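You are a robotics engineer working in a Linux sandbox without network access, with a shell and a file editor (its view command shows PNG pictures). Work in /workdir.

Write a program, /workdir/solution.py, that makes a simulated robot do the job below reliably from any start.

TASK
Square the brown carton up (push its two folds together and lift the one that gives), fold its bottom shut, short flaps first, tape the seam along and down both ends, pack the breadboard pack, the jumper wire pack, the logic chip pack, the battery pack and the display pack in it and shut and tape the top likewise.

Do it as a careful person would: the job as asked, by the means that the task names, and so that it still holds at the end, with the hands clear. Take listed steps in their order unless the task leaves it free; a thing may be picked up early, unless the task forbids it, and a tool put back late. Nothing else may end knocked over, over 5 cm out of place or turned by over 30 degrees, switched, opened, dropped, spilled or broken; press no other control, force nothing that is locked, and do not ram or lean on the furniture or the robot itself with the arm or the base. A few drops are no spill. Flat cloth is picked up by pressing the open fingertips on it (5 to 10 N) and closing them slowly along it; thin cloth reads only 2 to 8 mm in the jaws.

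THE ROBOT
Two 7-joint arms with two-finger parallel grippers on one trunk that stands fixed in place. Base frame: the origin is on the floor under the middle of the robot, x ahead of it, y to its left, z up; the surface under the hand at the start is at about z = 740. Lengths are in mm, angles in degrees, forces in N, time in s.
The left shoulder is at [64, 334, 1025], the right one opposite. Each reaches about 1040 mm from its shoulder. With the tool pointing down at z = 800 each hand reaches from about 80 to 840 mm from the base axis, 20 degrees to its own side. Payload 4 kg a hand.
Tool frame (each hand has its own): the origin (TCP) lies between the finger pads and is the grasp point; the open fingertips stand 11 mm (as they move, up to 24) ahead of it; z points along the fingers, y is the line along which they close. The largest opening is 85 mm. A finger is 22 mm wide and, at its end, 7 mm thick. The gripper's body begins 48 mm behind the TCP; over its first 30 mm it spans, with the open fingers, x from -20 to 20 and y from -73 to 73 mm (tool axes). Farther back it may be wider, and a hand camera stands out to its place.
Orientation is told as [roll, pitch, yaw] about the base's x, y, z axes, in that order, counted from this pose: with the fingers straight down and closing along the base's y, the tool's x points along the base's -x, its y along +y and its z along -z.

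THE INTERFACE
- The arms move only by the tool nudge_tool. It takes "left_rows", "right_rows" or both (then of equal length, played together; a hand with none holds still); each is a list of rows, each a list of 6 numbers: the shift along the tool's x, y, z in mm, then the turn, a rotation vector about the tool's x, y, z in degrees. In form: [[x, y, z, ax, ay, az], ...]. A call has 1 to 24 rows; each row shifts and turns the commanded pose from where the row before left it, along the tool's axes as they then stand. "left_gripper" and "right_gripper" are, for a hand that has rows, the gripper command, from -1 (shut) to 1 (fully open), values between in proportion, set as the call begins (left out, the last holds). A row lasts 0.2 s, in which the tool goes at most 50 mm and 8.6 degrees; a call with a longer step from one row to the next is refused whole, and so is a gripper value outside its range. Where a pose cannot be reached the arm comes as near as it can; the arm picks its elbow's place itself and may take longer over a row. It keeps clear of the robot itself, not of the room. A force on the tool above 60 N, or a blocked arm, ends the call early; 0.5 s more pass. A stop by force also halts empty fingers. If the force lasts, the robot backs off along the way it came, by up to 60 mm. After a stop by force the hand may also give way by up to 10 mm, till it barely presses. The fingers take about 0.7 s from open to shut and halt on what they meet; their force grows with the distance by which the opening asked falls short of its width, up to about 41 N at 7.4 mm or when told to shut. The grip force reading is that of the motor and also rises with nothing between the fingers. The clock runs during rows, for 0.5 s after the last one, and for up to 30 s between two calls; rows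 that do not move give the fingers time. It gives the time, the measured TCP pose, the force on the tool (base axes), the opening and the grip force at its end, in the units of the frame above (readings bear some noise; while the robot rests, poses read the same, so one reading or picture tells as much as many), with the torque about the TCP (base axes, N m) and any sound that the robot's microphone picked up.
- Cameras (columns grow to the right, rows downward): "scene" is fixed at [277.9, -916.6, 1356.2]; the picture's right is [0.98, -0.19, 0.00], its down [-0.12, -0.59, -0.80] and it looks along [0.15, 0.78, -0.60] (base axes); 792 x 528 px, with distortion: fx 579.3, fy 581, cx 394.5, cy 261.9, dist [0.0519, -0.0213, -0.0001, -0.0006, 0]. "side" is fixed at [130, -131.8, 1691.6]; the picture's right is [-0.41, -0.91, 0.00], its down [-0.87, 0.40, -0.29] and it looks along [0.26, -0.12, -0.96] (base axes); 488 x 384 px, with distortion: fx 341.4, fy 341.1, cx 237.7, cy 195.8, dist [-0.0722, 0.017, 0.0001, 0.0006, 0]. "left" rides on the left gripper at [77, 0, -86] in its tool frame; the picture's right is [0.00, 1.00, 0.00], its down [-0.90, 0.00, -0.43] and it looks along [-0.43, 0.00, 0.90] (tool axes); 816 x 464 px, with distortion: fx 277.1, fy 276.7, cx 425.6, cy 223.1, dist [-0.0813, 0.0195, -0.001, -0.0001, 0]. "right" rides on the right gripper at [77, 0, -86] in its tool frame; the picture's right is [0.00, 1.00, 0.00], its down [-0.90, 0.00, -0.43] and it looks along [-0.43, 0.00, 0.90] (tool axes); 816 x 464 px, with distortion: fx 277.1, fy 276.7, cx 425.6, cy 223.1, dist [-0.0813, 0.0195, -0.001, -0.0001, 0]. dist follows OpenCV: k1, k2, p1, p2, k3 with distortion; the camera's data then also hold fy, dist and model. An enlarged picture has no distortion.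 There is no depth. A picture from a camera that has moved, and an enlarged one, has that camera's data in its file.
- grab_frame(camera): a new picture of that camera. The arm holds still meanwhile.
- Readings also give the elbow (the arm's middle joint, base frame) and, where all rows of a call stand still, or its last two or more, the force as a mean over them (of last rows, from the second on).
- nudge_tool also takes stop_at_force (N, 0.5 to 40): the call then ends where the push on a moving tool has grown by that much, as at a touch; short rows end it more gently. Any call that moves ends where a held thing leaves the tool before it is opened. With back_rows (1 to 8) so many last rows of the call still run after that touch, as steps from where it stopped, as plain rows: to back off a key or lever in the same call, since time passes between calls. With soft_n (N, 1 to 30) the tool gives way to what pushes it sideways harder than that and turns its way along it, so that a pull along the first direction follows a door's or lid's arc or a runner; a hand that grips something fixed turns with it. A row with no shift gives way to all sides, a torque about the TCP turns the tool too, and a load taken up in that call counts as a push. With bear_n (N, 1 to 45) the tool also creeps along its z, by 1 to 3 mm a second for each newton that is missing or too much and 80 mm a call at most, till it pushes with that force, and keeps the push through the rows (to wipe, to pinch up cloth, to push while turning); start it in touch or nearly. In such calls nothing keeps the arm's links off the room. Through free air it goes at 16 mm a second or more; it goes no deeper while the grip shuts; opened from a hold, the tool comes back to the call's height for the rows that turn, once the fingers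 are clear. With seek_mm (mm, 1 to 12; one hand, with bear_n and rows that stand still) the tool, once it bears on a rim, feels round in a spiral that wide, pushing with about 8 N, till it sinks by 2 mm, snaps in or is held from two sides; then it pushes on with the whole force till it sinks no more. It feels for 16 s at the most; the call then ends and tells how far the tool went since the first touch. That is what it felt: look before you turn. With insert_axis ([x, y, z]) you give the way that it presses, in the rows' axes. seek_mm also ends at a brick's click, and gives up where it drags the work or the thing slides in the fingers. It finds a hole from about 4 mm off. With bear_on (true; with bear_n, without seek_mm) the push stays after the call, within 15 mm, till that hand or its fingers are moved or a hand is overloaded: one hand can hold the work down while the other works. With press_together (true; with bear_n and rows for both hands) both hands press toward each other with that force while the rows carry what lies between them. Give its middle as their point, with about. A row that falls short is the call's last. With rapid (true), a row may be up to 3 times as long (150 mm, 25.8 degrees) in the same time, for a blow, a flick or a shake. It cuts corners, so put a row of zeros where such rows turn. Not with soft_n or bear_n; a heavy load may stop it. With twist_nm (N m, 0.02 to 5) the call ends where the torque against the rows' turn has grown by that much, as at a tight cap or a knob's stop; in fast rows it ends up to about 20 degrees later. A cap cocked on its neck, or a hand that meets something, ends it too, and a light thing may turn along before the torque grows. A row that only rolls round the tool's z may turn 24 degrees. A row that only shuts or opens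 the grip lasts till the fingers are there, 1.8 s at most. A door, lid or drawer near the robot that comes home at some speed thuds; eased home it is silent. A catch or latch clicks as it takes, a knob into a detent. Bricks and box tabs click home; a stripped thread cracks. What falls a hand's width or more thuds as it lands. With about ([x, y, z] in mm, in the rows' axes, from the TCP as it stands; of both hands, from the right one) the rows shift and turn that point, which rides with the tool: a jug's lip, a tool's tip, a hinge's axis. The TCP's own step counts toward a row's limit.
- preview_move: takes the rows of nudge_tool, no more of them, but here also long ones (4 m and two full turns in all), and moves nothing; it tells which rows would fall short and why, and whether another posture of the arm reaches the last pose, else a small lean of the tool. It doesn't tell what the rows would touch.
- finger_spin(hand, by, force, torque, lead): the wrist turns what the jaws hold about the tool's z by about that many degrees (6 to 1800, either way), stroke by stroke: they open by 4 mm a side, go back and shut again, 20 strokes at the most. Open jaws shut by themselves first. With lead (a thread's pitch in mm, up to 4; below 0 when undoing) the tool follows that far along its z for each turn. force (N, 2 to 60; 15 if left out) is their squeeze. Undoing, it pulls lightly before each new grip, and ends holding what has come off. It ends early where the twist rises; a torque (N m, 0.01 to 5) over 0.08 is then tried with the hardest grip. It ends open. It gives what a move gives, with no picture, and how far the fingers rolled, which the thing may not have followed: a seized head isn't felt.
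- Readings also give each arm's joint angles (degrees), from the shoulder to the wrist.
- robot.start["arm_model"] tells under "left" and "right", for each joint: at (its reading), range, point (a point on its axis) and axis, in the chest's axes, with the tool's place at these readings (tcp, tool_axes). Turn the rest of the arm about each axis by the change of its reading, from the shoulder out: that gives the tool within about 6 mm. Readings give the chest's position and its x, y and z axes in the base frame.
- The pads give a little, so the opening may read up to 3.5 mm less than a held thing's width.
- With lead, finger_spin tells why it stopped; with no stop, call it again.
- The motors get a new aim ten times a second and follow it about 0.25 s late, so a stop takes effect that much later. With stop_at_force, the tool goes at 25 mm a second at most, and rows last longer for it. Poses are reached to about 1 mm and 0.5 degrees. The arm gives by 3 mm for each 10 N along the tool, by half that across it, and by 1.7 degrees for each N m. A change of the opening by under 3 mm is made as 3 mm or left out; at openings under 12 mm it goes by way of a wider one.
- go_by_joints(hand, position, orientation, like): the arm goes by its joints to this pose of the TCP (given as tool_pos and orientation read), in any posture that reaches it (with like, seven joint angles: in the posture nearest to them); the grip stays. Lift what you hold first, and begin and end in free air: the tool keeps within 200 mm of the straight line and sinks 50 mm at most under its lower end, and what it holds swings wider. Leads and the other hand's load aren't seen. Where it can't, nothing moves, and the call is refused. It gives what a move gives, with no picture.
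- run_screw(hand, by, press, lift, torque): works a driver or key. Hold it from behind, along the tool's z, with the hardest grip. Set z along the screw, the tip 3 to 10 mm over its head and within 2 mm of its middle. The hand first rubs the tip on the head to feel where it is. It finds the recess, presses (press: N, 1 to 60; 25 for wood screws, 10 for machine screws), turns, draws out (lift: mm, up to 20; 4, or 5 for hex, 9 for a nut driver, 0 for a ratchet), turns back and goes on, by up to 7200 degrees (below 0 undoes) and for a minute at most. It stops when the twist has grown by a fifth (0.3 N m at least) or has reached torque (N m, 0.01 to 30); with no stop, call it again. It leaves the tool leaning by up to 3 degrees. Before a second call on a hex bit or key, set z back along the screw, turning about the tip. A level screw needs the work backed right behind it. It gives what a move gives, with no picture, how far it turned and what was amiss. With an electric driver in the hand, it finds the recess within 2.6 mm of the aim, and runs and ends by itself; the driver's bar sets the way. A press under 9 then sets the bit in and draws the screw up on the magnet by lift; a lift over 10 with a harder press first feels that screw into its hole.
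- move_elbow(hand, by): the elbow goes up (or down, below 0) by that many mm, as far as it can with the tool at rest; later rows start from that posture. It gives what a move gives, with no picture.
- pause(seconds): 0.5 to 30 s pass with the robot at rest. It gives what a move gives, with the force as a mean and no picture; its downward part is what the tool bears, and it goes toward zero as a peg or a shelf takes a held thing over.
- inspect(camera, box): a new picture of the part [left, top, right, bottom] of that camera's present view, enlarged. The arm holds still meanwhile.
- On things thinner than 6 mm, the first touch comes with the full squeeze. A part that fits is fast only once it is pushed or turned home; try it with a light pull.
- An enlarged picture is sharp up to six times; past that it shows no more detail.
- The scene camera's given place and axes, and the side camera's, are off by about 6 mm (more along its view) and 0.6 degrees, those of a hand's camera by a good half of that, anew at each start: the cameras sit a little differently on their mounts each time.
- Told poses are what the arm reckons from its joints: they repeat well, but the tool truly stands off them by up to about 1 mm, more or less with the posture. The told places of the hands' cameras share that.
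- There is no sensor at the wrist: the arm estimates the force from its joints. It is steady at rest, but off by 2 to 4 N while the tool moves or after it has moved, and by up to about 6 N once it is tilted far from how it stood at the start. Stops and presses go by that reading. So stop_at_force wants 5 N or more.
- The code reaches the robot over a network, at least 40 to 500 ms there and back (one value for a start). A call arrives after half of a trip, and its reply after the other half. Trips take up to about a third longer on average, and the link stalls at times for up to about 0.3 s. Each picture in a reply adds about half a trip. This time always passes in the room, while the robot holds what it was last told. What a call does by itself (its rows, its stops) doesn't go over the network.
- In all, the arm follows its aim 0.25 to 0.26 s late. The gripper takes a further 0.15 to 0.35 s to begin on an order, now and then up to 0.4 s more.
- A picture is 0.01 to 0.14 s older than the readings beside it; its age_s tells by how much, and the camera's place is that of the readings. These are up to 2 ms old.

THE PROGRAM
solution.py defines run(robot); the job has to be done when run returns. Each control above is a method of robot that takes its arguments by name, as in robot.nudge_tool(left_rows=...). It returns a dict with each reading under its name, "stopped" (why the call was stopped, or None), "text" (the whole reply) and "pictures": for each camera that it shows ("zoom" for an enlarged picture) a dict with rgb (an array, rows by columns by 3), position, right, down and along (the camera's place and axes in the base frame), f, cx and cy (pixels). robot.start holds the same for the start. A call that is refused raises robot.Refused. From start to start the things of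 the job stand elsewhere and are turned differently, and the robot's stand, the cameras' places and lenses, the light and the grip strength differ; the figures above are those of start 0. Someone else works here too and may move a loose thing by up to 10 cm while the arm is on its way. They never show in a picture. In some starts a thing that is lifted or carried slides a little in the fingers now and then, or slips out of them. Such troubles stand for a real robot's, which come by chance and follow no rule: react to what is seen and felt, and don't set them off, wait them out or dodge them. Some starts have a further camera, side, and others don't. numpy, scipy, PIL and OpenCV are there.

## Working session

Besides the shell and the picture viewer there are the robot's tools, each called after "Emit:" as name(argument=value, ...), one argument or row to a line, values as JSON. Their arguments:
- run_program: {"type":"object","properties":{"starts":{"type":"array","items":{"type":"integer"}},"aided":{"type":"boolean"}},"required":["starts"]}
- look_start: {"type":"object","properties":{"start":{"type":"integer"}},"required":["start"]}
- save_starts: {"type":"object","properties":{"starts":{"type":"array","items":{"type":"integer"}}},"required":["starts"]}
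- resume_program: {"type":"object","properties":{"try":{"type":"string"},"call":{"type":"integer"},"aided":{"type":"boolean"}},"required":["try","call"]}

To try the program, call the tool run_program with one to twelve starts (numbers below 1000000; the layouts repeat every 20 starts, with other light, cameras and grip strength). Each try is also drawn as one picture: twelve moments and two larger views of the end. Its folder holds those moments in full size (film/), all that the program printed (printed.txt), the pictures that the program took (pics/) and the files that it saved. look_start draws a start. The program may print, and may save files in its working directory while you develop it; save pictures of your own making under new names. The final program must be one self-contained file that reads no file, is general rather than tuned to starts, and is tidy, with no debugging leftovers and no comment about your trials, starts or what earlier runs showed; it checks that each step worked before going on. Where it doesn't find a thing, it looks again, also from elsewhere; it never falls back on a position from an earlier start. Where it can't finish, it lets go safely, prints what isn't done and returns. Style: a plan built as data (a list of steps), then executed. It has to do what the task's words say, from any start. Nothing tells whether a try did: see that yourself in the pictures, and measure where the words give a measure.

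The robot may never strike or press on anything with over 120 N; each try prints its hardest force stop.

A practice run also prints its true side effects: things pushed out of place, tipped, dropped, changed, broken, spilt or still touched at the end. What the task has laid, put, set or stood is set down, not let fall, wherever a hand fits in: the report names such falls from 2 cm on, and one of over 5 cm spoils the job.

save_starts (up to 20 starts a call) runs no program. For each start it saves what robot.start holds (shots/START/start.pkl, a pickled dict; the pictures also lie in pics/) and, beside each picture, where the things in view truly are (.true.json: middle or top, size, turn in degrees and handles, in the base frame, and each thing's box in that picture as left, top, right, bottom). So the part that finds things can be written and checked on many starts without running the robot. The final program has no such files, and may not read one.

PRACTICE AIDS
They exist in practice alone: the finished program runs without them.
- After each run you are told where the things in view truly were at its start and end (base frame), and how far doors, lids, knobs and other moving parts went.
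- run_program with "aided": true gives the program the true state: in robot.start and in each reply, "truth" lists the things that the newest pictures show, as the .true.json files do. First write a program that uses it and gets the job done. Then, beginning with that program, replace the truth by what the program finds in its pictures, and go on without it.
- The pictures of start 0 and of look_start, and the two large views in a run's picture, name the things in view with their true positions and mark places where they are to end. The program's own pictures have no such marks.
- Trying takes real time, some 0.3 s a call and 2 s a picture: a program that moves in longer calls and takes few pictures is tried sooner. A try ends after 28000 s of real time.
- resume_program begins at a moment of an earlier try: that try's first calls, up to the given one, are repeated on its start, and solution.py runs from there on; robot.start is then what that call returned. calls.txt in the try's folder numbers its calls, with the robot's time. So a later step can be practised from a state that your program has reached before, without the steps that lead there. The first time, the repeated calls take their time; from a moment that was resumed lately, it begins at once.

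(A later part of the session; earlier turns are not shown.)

```bash
cd /workdir && ls src dev runs | head -150
```

```text
dev:
col.py
dry.py
dry2.py
e1.py
e10.py
e11.py
e12.py
e13.py
e14.py
e15.py
e16.py
e17.py
e18.py
e19.py
e2.py
e20.py
e21.py
e3.py
e4.py
e5.py
e6.py
e7.py
e8.py
e9.py
ik3.py
kin.py
kin2.py
last.sh
lay.py
lib0.py
lib1.py
m1.py
m2.py
m3.py
mont.py
mounts.npy
opt1.py
opt2.py
opt3.py
vt.py

runs:
002_start0
003_start0
004_start4
005_start6
005_start7
006_start7
007_start7
008_start17
009_start17
010_start17
011_start17
012_start17
013_start17
014_start17
015_start17
016_start17
017_start17
018_start17
019_start17
020_start17
021_start17
022_start17
023_start17
024_start17
025_start17
026_start17
027_start17
028_start17
029_start17
030_start17
031_start17
032_start17
033_start17
034_start17
035_start17
036_start17
037_start17
038_start17
039_start17
040_start17

src:
a_base.py
b_model.py
c_eyes.py
c_truth.py
c_view.py
d_job.py
z_dev.py
```

```bash
cd /workdir && cat src/a_base.py src/b_model.py
```

```text
"""Square a flat carton, tape its bottom shut, pack five packs in it and tape its top shut.

Lengths are in mm, angles in degrees, forces in N. Poses are 4x4 matrices in the base frame.
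"""
import re

import cv2
import numpy as np
from scipy.optimize import least_squares
from scipy.spatial.transform import Rotation

TABLE = 740.0
HANDS = ('left', 'right')
SIDE = {'left': 1, 'right': -1}
SHOULDER = {'left': np.array([64., 334., 1025.]), 'right': np.array([64., -334., 1025.])}
WRIST = 310.0       # from the grasp point back to the wrist
FINGER = 11.0       # half the width of a finger
OPEN = 85.0


class Trouble(Exception):
    """A step did not go as it should."""


class Dropped(Trouble):
    """A held thing has left the fingers."""


# ---------------------------------------------------------------- geometry

inv = np.linalg.inv
norm = np.linalg.norm
DOWN = np.diag([-1., 1., -1.])


def cos(a):
    return np.cos(np.radians(a))


def sin(a):
    return np.sin(np.radians(a))


def wrap(a, period=360):
    return (a + period / 2) % period - period / 2


def heading(v):
    return float(np.degrees(np.arctan2(v[1], v[0])))


def Rx(a):
    return np.array([[1, 0, 0], [0, cos(a), -sin(a)], [0, sin(a), cos(a)]])


def Ry(a):
    return np.array([[cos(a), 0, sin(a)], [0, 1, 0], [-sin(a), 0, cos(a)]])


def Rz(a):
    return np.array([[cos(a), -sin(a), 0], [sin(a), cos(a), 0], [0, 0, 1]])


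def T(position=(0, 0, 0), rotation=None):
    pose = np.eye(4)
    pose[:3, 3] = position
    if rotation is not None:
        pose[:3, :3] = rotation
    return pose


def at(frame, points):
    """Points given in a frame, in that frame's parent."""
    return np.asarray(points, float) @ frame[:3, :3].T + frame[:3, 3]


def raised(pose, height):
    return T([0, 0, height]) @ pose


def step_between(a, b):
    """The shift and the turn from pose a to pose b, in a's axes."""
    d = inv(a) @ b
    return np.r_[d[:3, 3], Rotation.from_matrix(d[:3, :3]).as_rotvec(degrees=True)]


def swing(lean, toward):
    return Rz(toward) @ Ry(lean) @ Rz(-toward)


def attitude(facing, lean=0., toward=0.):
    """Tool axes with the camera on the side `facing` and the wrist leaning toward `toward`."""
    return swing(lean, toward) @ Rz(facing + 180) @ DOWN


def lean_and_facing(pose):
    """The inverse of attitude(), with the lean as a vector."""
    up = -pose[:3, 2]
    lean, toward = np.degrees(np.arccos(np.clip(up[2], -1, 1))), heading(up)
    return lean * np.array([cos(toward), sin(toward)]), heading(swing(lean, toward).T @ pose[:3, 0])


def tip_ahead(opening):
    """How far the fingertips stand ahead of the grasp point."""
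    return 11 + 57.15 * (np.sqrt(1 - (opening / 114.3 - 0.087) ** 2) - 0.754)


def tips_at(point, axes, opening):
    """The pose that has the middle of the fingertips at a point."""
    return T(np.asarray(point, float) - axes[:, 2] * tip_ahead(opening), axes)


def touching(point, normal, axes, opening):
    """The pose whose foremost fingertip edge lies at a point of a surface with this normal."""
    normal = np.asarray(normal, float)
    shift = sum(axes[:, i] * half * np.tanh(6 * axes[:, i] @ normal)
                for i, half in ((0, FINGER), (1, opening / 2 + 7)))
    return tips_at(np.asarray(point, float) + shift, axes, opening)


# ---------------------------------------------------------------- the arms

class Arms:
    """Moves the hands through lists of poses and keeps the newest readings."""

    def __init__(self, robot):
        self.robot = robot
        self.now = robot.start
        self.aimed = {}                         # the commanded poses
        self.facing = {}                        # their facing, counted on past a full turn
        self.bearing = {}                       # poses with which a hand keeps pressing
        self.holding = {h: 0 for h in HANDS}    # the width of what a hand holds
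        self.sounds = []
        for hand in HANDS:
            self.take_stock(hand)

    def call(self, name, **args):
        try:
            reply = getattr(self.robot, name)(**args)
        except self.robot.Refused as refusal:
            raise Trouble('%s was refused: %s' % (name, refusal))
        if 'left_tool_pos' in reply:
            self.now = reply
        self.sounds += re.findall(r'heard: (.*)', reply['text'])
        dev.called(self, name, reply)  #dev
        return reply

    def pose(self, hand):
        turn = Rotation.from_euler('xyz', self.now[hand + '_orientation'], degrees=True)
        return T(self.now[hand + '_tool_pos'], turn.as_matrix() @ DOWN)

    def force(self, hand):
        return np.array(self.now[hand + '_wrist_force'], float)

    def opening(self, hand):
        return self.now[hand + '_opening']

    def give(self, hand):
        """How far the hand is pushed off its commanded place."""
        return self.pose(hand)[:3, 3] - self.aimed[hand][:3, 3]

    def outward(self, hand, pose):
        return heading(pose[:3, 3] - SHOULDER[hand])

    def take_stock(self, hand):
        """Read the pose, and from the last joint how far the wrist is wound."""
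        self.aimed[hand] = pose = self.pose(hand)
        wound = self.outward(hand, pose) - SIDE[hand] * self.now[hand + '_joint angles'][6]
        self.facing[hand] = wound + wrap(lean_and_facing(pose)[1] - wound)

    def knots(self, hand, poses):
        """Position, lean and facing of each pose, rolling the way that the wrist can."""
        knots, last = [], self.facing[hand]
        for pose in poses:
            lean, facing = lean_and_facing(pose)
            middle = last if abs(wrap(facing - last)) < 30 else self.outward(hand, pose)
            last = middle + wrap(facing - middle)
            knots.append(np.r_[pose[:3, 3], lean, last])
        return knots

    @staticmethod
    def pose_of(knot):
        return T(knot[:3], attitude(knot[5], norm(knot[3:5]), heading(knot[3:5])))

    def divide(self, goals, step, turn):
        """Cut the hands' ways into rows of equal number."""
        count = max(len(poses) for poses in goals.values())
        knots = {h: self.knots(h, [self.aimed[h]] + p + p[-1:] * (count - len(p))) for h, p in goals.items()}
        ways = {h: k[:1] for h, k in knots.items()}
        for i in range(count):
            rows = 1
            while True:
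                parts = {h: np.linspace(k[i], k[i + 1], rows + 1) for h, k in knots.items()}
                need = max(max(norm(p[1, :3] - p[0, :3]) / step, abs(p[1, 5] - p[0, 5]) / 20,
                               max(norm(step_between(self.pose_of(a), self.pose_of(b))[3:])
                                   for a, b in zip(p, p[1:])) / turn) for p in parts.values())
                if need <= 1.001:
                    break
                rows = max(rows + 1, int(rows * need))
            for hand, part in parts.items():
                ways[hand] += list(part[1:])
        return ways

    def move(self, left=None, right=None, lw=None, rw=None, step=45., turn=8., wait=0, **options):
        """Go through poses with either hand or both; lw and rw are openings, set at the outset.

        Returns True if a touch that was asked for ended the move.
        """
        goals, openings = {}, {'left': lw, 'right': rw}
        for hand, poses in (('left', left), ('right', right)):
            if poses is not None:
                self.bearing.pop(hand, None)
                goals[hand] = list(poses) if isinstance(poses, list) else [poses]
            elif hand in self.bearing or openings[hand] is not None:
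                goals[hand] = [self.bearing.get(hand, self.aimed[hand])]
        ways = {h: way + way[-1:] * wait for h, way in self.divide(goals, step, turn).items()}
        grips = {h + '_gripper': float(np.clip(w / 42.5 - 1, -1, 1)) for h, w in openings.items() if w is not None}
        done, total = 0, len(next(iter(ways.values()))) - 1
        while done < total:
            end = min(total, done + 24)
            rows = {}
            for hand, way in ways.items():
                poses = [self.pose_of(knot) for knot in way[done:end + 1]]
                rows[hand + '_rows'] = [step_between(a, b).tolist() for a, b in zip(poses, poses[1:])]
                self.aimed[hand], self.facing[hand] = poses[-1], way[end][5]
            reply = self.call('nudge_tool', **rows, **grips, **options)
            short = 'out of reach' in reply['text']
            if reply['stopped'] or short:
                for hand in HANDS if reply['stopped'] else ways:
                    self.take_stock(hand)
            self.check_holds()
            if short:
                raise Trouble('a pose was out of reach')
            if reply['stopped'] and 'left the tool' in reply['text']:
                row = min(total, done + int(re.search(r'stopped in row (\d+)', reply['text']).group(1)))
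                rest = {h: [self.pose_of(k) for k in way[row:]] for h, way in ways.items() if h not in self.bearing}
                return self.move(**rest, lw=lw, rw=rw, step=max(step, 20.), turn=8.3, **options)
            if reply['stopped'] and 'as was asked' in reply['text']:
                return True
            if reply['stopped']:
                raise Trouble('the arm was stopped: %s' % reply['stopped'])
            done, grips = end, {}
        return False

    def move_one(self, hand, poses=None, opening=None, **options):
        return self.move(**{hand: poses, hand[0] + 'w': opening}, **options)

    def check_holds(self):
        for hand, width in self.holding.items():
            if width and self.opening(hand) < width / 2:
                self.holding[hand] = 0
                raise Dropped('the %s hand lost what it held' % hand)

    def keep_pressing(self, hand):
        self.bearing[hand] = self.aimed[hand]

    def fly(self, hand, pose):
        """Go to a pose by the joints, into the plain elbow-up posture."""
        outward, side = self.outward(hand, pose), SIDE[hand]
        like = [-side * outward, 20, 0, 85, 0, 70, -side * wrap(lean_and_facing(pose)[1] - outward)]
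        angles = Rotation.from_matrix(pose[:3, :3] @ DOWN).as_euler('xyz', degrees=True)
        self.call('go_by_joints', hand=hand, position=pose[:3, 3].tolist(), orientation=angles.tolist(),
                  like=[float(v) for v in like])
        self.take_stock(hand)

    def pause(self, seconds):
        self.call('pause', seconds=seconds)

    def picture(self, camera):
        return self.call('grab_frame', camera=camera)['pictures'][camera]


# ---------------------------------------------------------------- the things

LENGTH, WIDTH = 107.0, 76.5         # from the carton's middle to the middle of its end and long walls
CARD = 1.8                          # half the thickness of the card
FLAP = 75.0
LONG_HINGE, SHORT_HINGE = 46.0, 42.0
LID = LONG_HINGE + CARD             # from the carton's middle to the outside of its shut flaps
ROLLER = 12.0                       # radius of the tape gun's roller
ROLLER_AT = np.array([141.5, -51., 0.])
HANDLE_AT = np.array([-45., -19.3, 0.])
HUB, HUB_AT = 36.7, np.array([35.5, 8.7, 24.5])      # radius and middle of the red disc in the roll
GUN_HEIGHT = 29.0                   # of the gun's middle, as it lies on its side
TAB = 55.0                          # how far the tape runs down each end
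TRAY_FLOOR = TABLE + 4

# length, width, height; hue of its colour; the stack that it goes on
PACKS = {'breadboard pack': ((86, 56, 18), 215, 0), 'jumper wire pack': ((76, 44, 28), 24, 1),
         'logic chip pack': ((62, 42, 24), 125, 1), 'battery pack': ((66, 50, 26), 49, 0),
         'display pack': ((52, 40, 22), 2, 0)}


class Carton:
    """The squared carton. Its frame has x across, y along the seam and z toward the end being worked on."""

    def __init__(self, frame):
        self.frame = frame
        self.skew = 0.0
        self.flaps = np.zeros(4)        # how far each is folded in: left, right (long), near, far (short)
        self.under = np.zeros(4)        # those of the other end

    def top(self):
        """The frame of the upper flaps' outside, once they are shut."""
        return self.frame @ T([0, 0, LID])

    def points(self):
        return np.array([corner for panel in self.panels() for corner in panel])

    def panels(self):
        """The corners of the four walls and the eight flaps, in the carton's frame."""
        across = WIDTH * np.array([cos(self.skew), sin(self.skew), 0])
        along, z = np.array([0, LENGTH, 0]), np.array([0, 0, 1.])
        end_out = np.array([-sin(self.skew), cos(self.skew), 0])
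        walls = [(-across, along, np.array([-1., 0, 0]), LONG_HINGE, 1.0),
                 (across, along, np.array([1., 0, 0]), LONG_HINGE, 1.0),
                 (-along, across, -end_out, SHORT_HINGE, 0.94), (along, across, end_out, SHORT_HINGE, 0.94)]
        panels = []
        for i, (middle, half, out, hinge, share) in enumerate(walls):
            panels.append([middle + a * half + b * hinge * z for a, b in ((-1, -1), (1, -1), (1, 1), (-1, 1))])
            for sign, fold in ((1, self.flaps[i]), (-1, self.under[i])):
                root, reach = middle + sign * hinge * z, FLAP * (sign * z * cos(fold) - out * sin(fold))
                panels.append([root + a * share * half + b * reach for a, b in ((-1, 0), (1, 0), (1, 1), (-1, 1))])
        return panels

    def rest_height(self, axes):
        """The height of the middle when the carton, turned like this, touches the table."""
        heights = self.points() @ axes[2]
        low = heights < heights.min() + 1
        return TABLE - heights.min() + (CARD if low.sum() > 8 else 0)


# The tool's pose in the gun's frame (x to the nose, z up as it lies) when it takes the handle.
GUN_GRIP = T(HANDLE_AT, attitude(0, 32, 180))


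def gun_upright(u, z, lean):
    """The gun's pose in the frame of the carton's top, with its roller at (0, u, z)."""
    return T([0, u, z], Rx(-lean) @ Ry(90)) @ T(-ROLLER_AT)
```

```bash
cd /workdir && cat src/d_job.py
```

```text
# ---------------------------------------------------------------- the job

ACROSS = -20.0          # the carton's yaw with a short flap by each hand
WATCH = -70.0           # the way that the hands' cameras face while they look at it
REACH = 722.0           # from a shoulder to its wrist


def taping_yaw(place):
    """The carton's yaw at which the right arm reaches its far end and the gun's handle passes the shoulder."""
    return -56 - 0.15 * (place[0] - 420) + 0.12 * (place[1] + 240)


class Job:
    def __init__(self, robot):
        self.arms = Arms(robot)
        self.eyes = Eyes(self.arms)
        self.carton = None
        self.place = None       # where the carton is worked on
        self.gun = None
        self.gun_home = None
        self.grip = GUN_GRIP    # the right hand's pose in the gun's frame
        self.flat = None
        self.packs = {}         # where each lies
        self.packed = []
        self.packer = 'left'

    # ------------------------------------------------------------ looking

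    def watch_pose(self, top):
        """From here the left camera looks straight down on the carton."""
        ahead = T(top[:3, 3], Rz(WATCH))
        return ahead @ tips_at([-100, 0, 190], attitude(0, 25, 180), OPEN)

    def aside_pose(self, top):
        """Here the right hand waits out of the left camera's view."""
        return T(top[:3, 3], Rz(WATCH)) @ tips_at([215, 0, 170], attitude(0, 10, 0), OPEN)

    def look_at_carton(self):
        carton, arms = self.carton, self.arms
        top = T(np.r_[carton.frame[:2, 3], at(carton.frame, carton.points())[:, 2].max() - 60])
        arms.move(left=self.watch_pose(top), right=None if arms.holding['right'] else self.aside_pose(top), lw=OPEN)
        self.eyes.find_carton(carton)
        return carton.top()

    # ------------------------------------------------------------ squaring

    def square_carton(self):
        """Push the folds together, lift the right one, and bend the walls well past square so that they stay."""
        arms, flat = self.arms, self.flat

        def shift(angle):
            return -75 * (1 - cos(min(angle, 90)))

        def stop(angle, push, lean=0.):
            corner = [0, 106 - push + shift(angle), 1.5 + 2 * FINGER * sin(lean)]
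            return flat @ T(corner, Rx(-lean)) @ tips_at([0, FINGER, 0], attitude(90), 44)

        def lift(angle, push, lean=0., low=6., over=0., press=0.):
            fold = [0, -105 + shift(angle) - 151 * cos(angle) + push - 1.5 * sin(angle),
                    8 + 150 * sin(angle - 2 * cos(min(angle, 90))) - 3 * sin(angle)]
            return flat @ T(fold, Rx(lean)) @ tips_at([0, over - FINGER, -low - press], attitude(-90), 44)

        def both(stages, **options):
            arms.move(left=[stop(*stage[:3]) for stage in stages],
                      right=[lift(*stage[:2], *stage[3:]) for stage in stages], **options)

        left, right = stop(2, -5), lift(2, -7)
        arms.move(left=raised(left, 120), right=raised(right, 120), lw=44, rw=44)
        arms.move(left=raised(left, 15), right=raised(right, 15), step=35)
        arms.move(left=left, right=right, step=8)
        dev.note('down')  #dev
        both([(2, 0, 0), (2, 18, 0)], step=5)
        dev.note('squeezed')  #dev
        both([(4, 20, 0), (7, 16, 0), (12, 10, 0), (20, 5, 0), (30, 3, 0)], step=5)
        dev.note('a30')  #dev
        both([(45, 2, 10, 0, 10), (60, 1, 20, 15, 12), (75, 1, 28, 35, 7), (88, 1, 33, 45, 4)], step=12, turn=6)
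        dev.note('a88')  #dev
        both([(90, 1, 34, 45, 0, 10, 1), (98, 0, 36, 38, 0, 10, 2), (106, 0, 38, 28, 0, 10, 3)], step=6, turn=4)
        dev.note('a106')  #dev
        dev.zoom(raised(flat, 80), 600)  #dev
        arms.keep_pressing('right')
        out = arms.aimed['left'] @ T([0, 0, -90])
        arms.move(left=[arms.aimed['left'] @ T([8, 0, -12]), out, T(flat[:3, :3] @ [0, 130, 70]) @ out], step=25)
        dev.note('out')  #dev
        arms.move(right=[lift(115, 0, 22, 0, 10, 2), lift(125, 0, 16, 0, 10, 1), lift(135, 0, 12, 0, 10, 4)], step=8)
        dev.note('a135')  #dev
        arms.pause(7)
        dev.note('held')  #dev
        arms.move(right=[lift(angle, 0, 12, 0, 10) for angle in (125, 115, 105, 95)]
                  + [raised(lift(85, 0, 12, 0, 10), 60)], step=15)
        dev.note('released')  #dev
        self.carton = Carton(flat @ T([0, shift(90), WIDTH + CARD], Ry(-90)))

    # ------------------------------------------------------------ turning the carton

    def tumble(self, walls, yaw, first):
        """Clamp two opposite walls between the hands, turn the carton a quarter over and set it on the work place.

        walls: 0 for the long ones, 1 for the ends; first: how far the hands lean away at the outset.
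        """
        arms, carton = self.arms, self.carton
        self.look_at_carton()
        axis = carton.frame[:3, walls] * np.sign(carton.frame[1, walls])
        start, start_yaw = carton.frame[:3, 3], heading(axis) - 90
        turned = Rz(-start_yaw) @ carton.frame[:3, :3]

        def carrier(share, clear=0.):
            axes = Rz(start_yaw + share * (yaw - start_yaw)) @ Ry(90 * share)
            place = start[:2] + share * (self.place - start[:2])
            return T(np.r_[place, carton.rest_height(axes @ turned) + clear], axes)

        def clamp(hand, gap):
            out = np.array([0, SIDE[hand], 0])
            axes = Ry(first) @ attitude(-90 * SIDE[hand], 55, 90 * SIDE[hand])
            return touching(out * ((WIDTH, LENGTH)[walls] + CARD + gap), out, axes, 56)

        def both(stages, **options):
            arms.move(**{h: [frame @ clamp(h, gap) for frame, gap in stages] for h in HANDS}, **options)

        above = at(carton.frame, carton.points())[:, 2].max() - start[2] + 20
        both([(carrier(0, above), 70), (carrier(0), 45)], lw=56, rw=56)
        both([(carrier(0), 4), (carrier(0), -9)], step=12)
        dev.note('clamped')  #dev
        both([(carrier(0, 25), -9)], step=15)
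        dev.note('lifted')  #dev
        both([(carrier(share, 25), -9) for share in np.linspace(0, 1, 10)[1:]], step=25, turn=6)
        dev.note('turned')  #dev
        dev.zoom(carrier(1, 25), 700)  #dev
        both([(carrier(1, 5), -9), (carrier(1), -9)], step=8)
        dev.note('set')  #dev
        both([(carrier(1), 3), (carrier(1), 30)], step=12)
        carton.frame = carrier(1) @ T(rotation=turned)
        above = at(carton.frame, carton.points())[:, 2].max() - carton.frame[2, 3] + 20
        both([(carrier(1, above), 70)])

    def stand_bottom_up(self):
        self.tumble(1, -10, -55)

    def turn_over(self):
        for _ in range(2):
            self.tumble(0, taping_yaw(self.place) + 85, -70)
        carton = self.carton
        carton.frame = carton.frame @ T(rotation=Rx(180))
        carton.flaps, carton.under, carton.skew = np.zeros(4), np.full(4, 90.), -carton.skew
        dev.end = 'top'  #dev

    def turn_carton(self, wanted):
        """Slide the carton by one long flap to the work place, and turn it to the yaw wanted."""
        arms, carton = self.arms, self.carton
        top = self.look_at_carton()
        yaw = heading(top[:3, 0])
        if norm(top[:2, 3] - self.place) < 12 and abs(wrap(yaw - wanted)) < 5:
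            return
        fold = carton.flaps[1]
        pinch = T([WIDTH - 55 * sin(fold), WIDTH * sin(carton.skew), 55 - CARD], attitude(90))
        goal = T(np.r_[self.place, top[2, 3]], Rz(wanted))
        arms.move(left=T([0, 60, 0]) @ arms.aimed['left'], right=raised(top @ pinch, 70), rw=50)
        arms.move(right=top @ pinch, step=25)
        arms.move(rw=0, wait=4)
        dev.note('pinched')  #dev
        way = [T(top[:3, 3] + t * (goal[:3, 3] - top[:3, 3]), Rz(yaw + t * wrap(wanted - yaw))) @ raised(pinch, 2)
               for t in np.linspace(0, 1, 6)]
        arms.move(right=way + [goal @ pinch], step=15, turn=4)
        arms.move(rw=40, wait=3)
        arms.move(right=raised(goal @ pinch, 80))
        carton.frame = goal @ T([0, 0, -LID])

    # ------------------------------------------------------------ flaps

    def fold_short_flaps(self, bend):
        """Both hands push the short flaps in past level at once, and hold them till they have set."""
        arms, carton = self.arms, self.carton
        top = self.look_at_carton()

        def pose(hand, fold, gap=0.):
            side = SIDE[hand]
            out, up = np.array([0, side, 0.]), np.array([0, 0, 1.])
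            normal = out * cos(fold) + up * sin(fold)
            point = (np.array([0, side * LENGTH, SHORT_HINGE - LID]) + 55 * (up * cos(fold) - out * sin(fold))
                     + normal * (CARD + gap))
            return top @ touching(point, normal, attitude(90 * side, 12, 90 * side), 0)

        def both(folds, gap=0., lift=0., **options):
            arms.move(**{h: [raised(pose(h, f, gap), lift) for f in folds] for h in HANDS}, **options)

        both([0], 18, 70, lw=0, rw=0)
        both([0], 18)
        dev.note('beside')  #dev
        both(np.linspace(0, bend, 10), step=12)
        dev.note('bent')  #dev
        dev.zoom(top)  #dev
        arms.pause(12)
        both(np.linspace(bend, 60, 5), step=20)
        both([55], 10, 80)
        carton.flaps[2:] = 0.6 * bend

    def fold_long_flaps(self):
        """The right hand keeps the short flaps level while the left folds its flap; then the right folds its own."""
        arms, carton = self.arms, self.carton
        top = self.look_at_carton()

        def bridge(height):
            return top @ tips_at([50, 0, SHORT_HINGE - LID + CARD + height], attitude(0), OPEN)

        def on_edge(fold, gap=0.):
            lean = np.interp(fold, [0, 50], [24, 40])
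            edge = np.array([-WIDTH + FLAP * sin(fold) - CARD * cos(fold), 20, FLAP * cos(fold) + CARD * (sin(fold) - 1)])
            slope = min(lean, 90 - fold)
            heel = edge - 14 * np.array([cos(slope), 0, sin(slope)]) + [0, 0, gap]
            axes = attitude(0, lean, 180)
            return top @ tips_at(heel + FINGER * axes[:, 0], axes, 60)

        def outside(fold, gap=0.):
            normal = np.array([cos(fold), 0, sin(fold)])
            point = np.array([WIDTH - 55 * sin(fold), 10, 55 * cos(fold) - CARD]) + normal * (CARD + gap)
            return top @ touching(point, normal, attitude(0, 28, 0), 60)

        start = carton.flaps[0]
        arms.move(left=on_edge(start, 50), right=bridge(130), lw=60, rw=OPEN)
        arms.move(left=on_edge(start, 8), right=bridge(35), step=30)
        arms.move(right=bridge(-2), step=12)
        dev.note('bridge')  #dev
        arms.move(left=[on_edge(start, -5), on_edge(10, -6), on_edge(20, -6)], step=6)
        dev.note('n20')  #dev
        arms.move(left=[on_edge(35, -5), on_edge(50, -4)], step=8)
        dev.note('n50')  #dev
        dev.zoom(top)  #dev
        arms.keep_pressing('left')
        arms.move(right=[bridge(60), bridge(110)], step=30)
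        arms.move(left=[on_edge(65, -4), on_edge(80, -4), on_edge(90, -11)], right=raised(outside(0, 20), 50), rw=60, step=12)
        arms.keep_pressing('left')
        dev.note('n90')  #dev
        arms.move(right=[outside(0, 20), outside(0, 5)], step=25)
        arms.move(right=[outside(f) for f in (0, 10, 20, 35)], step=8)
        dev.note('f35')  #dev
        arms.move(right=[outside(50, -1), outside(68, -3)], step=8)
        dev.note('f68')  #dev
        dev.zoom(top)  #dev
        arms.keep_pressing('right')
        arms.move(left=[on_edge(90), on_edge(75), on_edge(60), on_edge(45), on_edge(40, 30)], step=15)
        arms.move(right=[outside(80, -4), outside(90, -6)], step=8)
        dev.note('f90')  #dev
        arms.pause(5)
        arms.move(right=[outside(75), outside(60), outside(45), raised(outside(40), 40)], step=15)
        carton.flaps[:] = 48, 48, 88, 88

    # ------------------------------------------------------------ packing

    def packing_pose(self, hand, stack):
        """The tool's attitude, and the stack's place on the seam, in the carton's frame."""
        side = SIDE[hand]
        if stack == 0:
            return attitude(-90 * side), 35 * side
        return attitude(90 * side, 15, 90 * side), -53 * side

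    def pack(self, name):
        """Take a pack across its width and set it on its stack in the carton."""
        arms, carton, hand = self.arms, self.carton, self.packer
        (_, width, height), _, stack = PACKS[name]
        axes, along = self.packing_pose(hand, stack)
        grip = tips_at([0, 0, 7 - height / 2], Rz(-lean_and_facing(T(rotation=axes))[1]) @ axes, width)

        def lying():
            pack = self.packs[name]
            return min((pack @ T(rotation=Rz(turn)) @ grip for turn in (0, 180)),
                       key=lambda pose: abs(wrap(heading(pose[:3, 0]) - arms.outward(hand, pose))))

        clear = carton.frame[2, 3] + LONG_HINGE + FLAP + 30
        arms.move_one(hand, raised(lying(), clear - lying()[2, 3]), width + 18)
        self.packs[name] = self.eyes.find_pack(hand, name, self.packs[name])
        arms.move_one(hand, raised(lying(), 55))
        self.packs[name] = self.eyes.find_pack(hand, name, self.packs[name])
        arms.move_one(hand, [raised(lying(), 35), lying()], step=15)
        arms.move_one(hand, opening=0, wait=4)
        dev.note('grip ' + name)  #dev
        if abs(arms.opening(hand) - width + 1) > 5:
            raise Trouble('the fingers did not close on the %s' % name)
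        arms.holding[hand] = width
        arms.move_one(hand, [raised(lying(), 25), raised(lying(), clear - lying()[2, 3])], step=35)
        floor = -SHORT_HINGE + CARD + sum(PACKS[other][0][2] for other in self.packed if PACKS[other][2] == stack)
        goal = carton.frame @ tips_at([0, along, floor + 7], axes, width)
        arms.move_one(hand, raised(goal, clear - goal[2, 3]))
        self.eyes.find_pack(hand, name, arms.pose(hand) @ inv(grip))  #dev
        arms.move_one(hand, raised(goal, 8), step=25)
        dev.note('in')  #dev
        arms.move_one(hand, raised(goal, -6), step=3, stop_at_force=6)
        dev.note('set', f1(arms.pose(hand)[:3, 3] - goal[:3, 3]))  #dev
        arms.holding[hand] = 0
        arms.move_one(hand, opening=width + 8, wait=3)
        arms.move_one(hand, [raised(goal, 30), raised(goal, clear - goal[2, 3])], step=35)
        dev.note('out')  #dev
        self.packs[name] = self.eyes.find_pack(hand, name, goal @ inv(grip))
        self.packed.append(name)

    # ------------------------------------------------------------ the tape gun

    def take_gun(self):
        arms = self.arms
        arms.move(right=raised(self.gun @ GUN_GRIP, 200), rw=50)
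        self.gun = self.eyes.find_gun(self.gun)
        arms.move(right=self.gun @ GUN_GRIP @ T([0, 0, -70]))
        self.gun = self.eyes.find_gun(self.gun)
        self.grip, grip = GUN_GRIP, self.gun @ GUN_GRIP
        arms.move(right=grip, step=20)
        arms.move(rw=0, wait=5)
        if not 17 < arms.opening('right') < 27:
            raise Trouble('the fingers did not close on the handle')
        arms.holding['right'] = 22
        arms.move(right=[raised(grip, 30), raised(grip, 200)], step=30)
        self.grip = self.eyes.find_grip(self.grip)
        dev.note('gun')  #dev

    def put_gun_down(self, where):
        arms = self.arms
        arms.move(right=raised(where @ self.grip, 200))
        arms.move(right=raised(where @ self.grip, 50), step=35)
        self.grip = self.eyes.find_grip(self.grip)
        grip = where @ self.grip
        arms.move(right=raised(grip, 10), step=20)
        arms.move(right=raised(grip, -5), step=4, stop_at_force=7)
        dev.note('down', f1(arms.pose('right')[:3, 3] - grip[:3, 3]))  #dev
        arms.holding['right'] = 0
        arms.move(rw=50, wait=4)
        arms.move(right=[arms.aimed['right'] @ T([0, 0, -70]), raised(where @ GUN_GRIP, 200)], step=35)
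        self.gun = self.eyes.find_gun(where)

    def tape_seam(self):
        """Roll the tape up the far end, along the seam and down the near end, while the left hand holds."""
        arms, carton = self.arms, self.carton
        self.take_gun()
        top = self.look_at_carton()

        def straddle(height):
            axes = attitude(55, 25, 235)
            return top @ tips_at(np.array([0, -55, height]) + FINGER * axes[:, 0], axes, OPEN)

        def anchor(height, x=-58):
            axes = attitude(0, 45, 180)
            return top @ tips_at(np.array([x, 0, height]) + FINGER * axes[:, 0], axes, OPEN)

        def roll(*stages, aside=0, **options):
            arms.move(right=[top @ T([aside, 0, 0]) @ gun_upright(*stage) @ self.grip for stage in stages], **options)

        end = LENGTH + CARD + ROLLER
        arms.move(left=straddle(70))
        arms.move(left=[straddle(45), straddle(-12)], step=12)
        arms.keep_pressing('left')
        dev.note('straddle')  #dev
        roll((0, 30, -10), aside=140)
        roll((end, 30, -5), (end + 12, 5, -3))
        self.grip = self.eyes.find_grip(self.grip)
        roll((end + 8, -TAB, 1), step=25)
        roll((end - 8, -TAB, 1), step=5, wait=1)
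        dev.note('wall')  #dev
        roll((end - 8, -6, 1), step=8)
        dev.note('up')  #dev
        roll((end - 8, 3, 1), (end - 12, 8, 0), (end - 22, 7, 0), step=4)
        dev.note('corner')  #dev
        roll((35, 6, -5), step=10)
        dev.note('half')  #dev
        arms.keep_pressing('right')
        arms.move(left=straddle(40), step=20)
        arms.move(left=[T(top[:3, :3] @ [-80, -10, 0]) @ straddle(50), anchor(40, -75), anchor(10)], step=35)
        dev.note('hop')  #dev
        arms.move(left=anchor(-13), step=8)
        arms.keep_pressing('left')
        self.grip = self.eyes.find_grip(self.grip)
        dev.note('anchor')  #dev
        roll((-10, 6, -15), (-60, 5, -38), (-104, 5, -52), step=10, turn=4)
        dev.note('end')  #dev
        roll((4 - end, 8, -52), (-end - 2, 0, -52), (-end, -6, -52), (6 - end, -8, -52), step=3)
        dev.note('over')  #dev
        roll((6 - end, -TAB, -52), step=8)
        dev.note('down')  #dev
        dev.zoom(top, 400)  #dev
        roll((4 - end, -TAB, -40), (-1 - end, -TAB, -25), step=6, turn=3)
        dev.note('cut')  #dev
        dev.zoom(top, 400)  #dev
        roll((-end - 30, -TAB, -20), step=15)
        dev.note('off')  #dev
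        roll((-end - 40, 40, -15), step=25)
        roll((-end - 30, 60, -15), aside=120)
        dev.note('away')  #dev
        arms.move(left=anchor(40), step=20)
        carton.flaps[:] = 90
        self.put_gun_down(self.gun_home)
```

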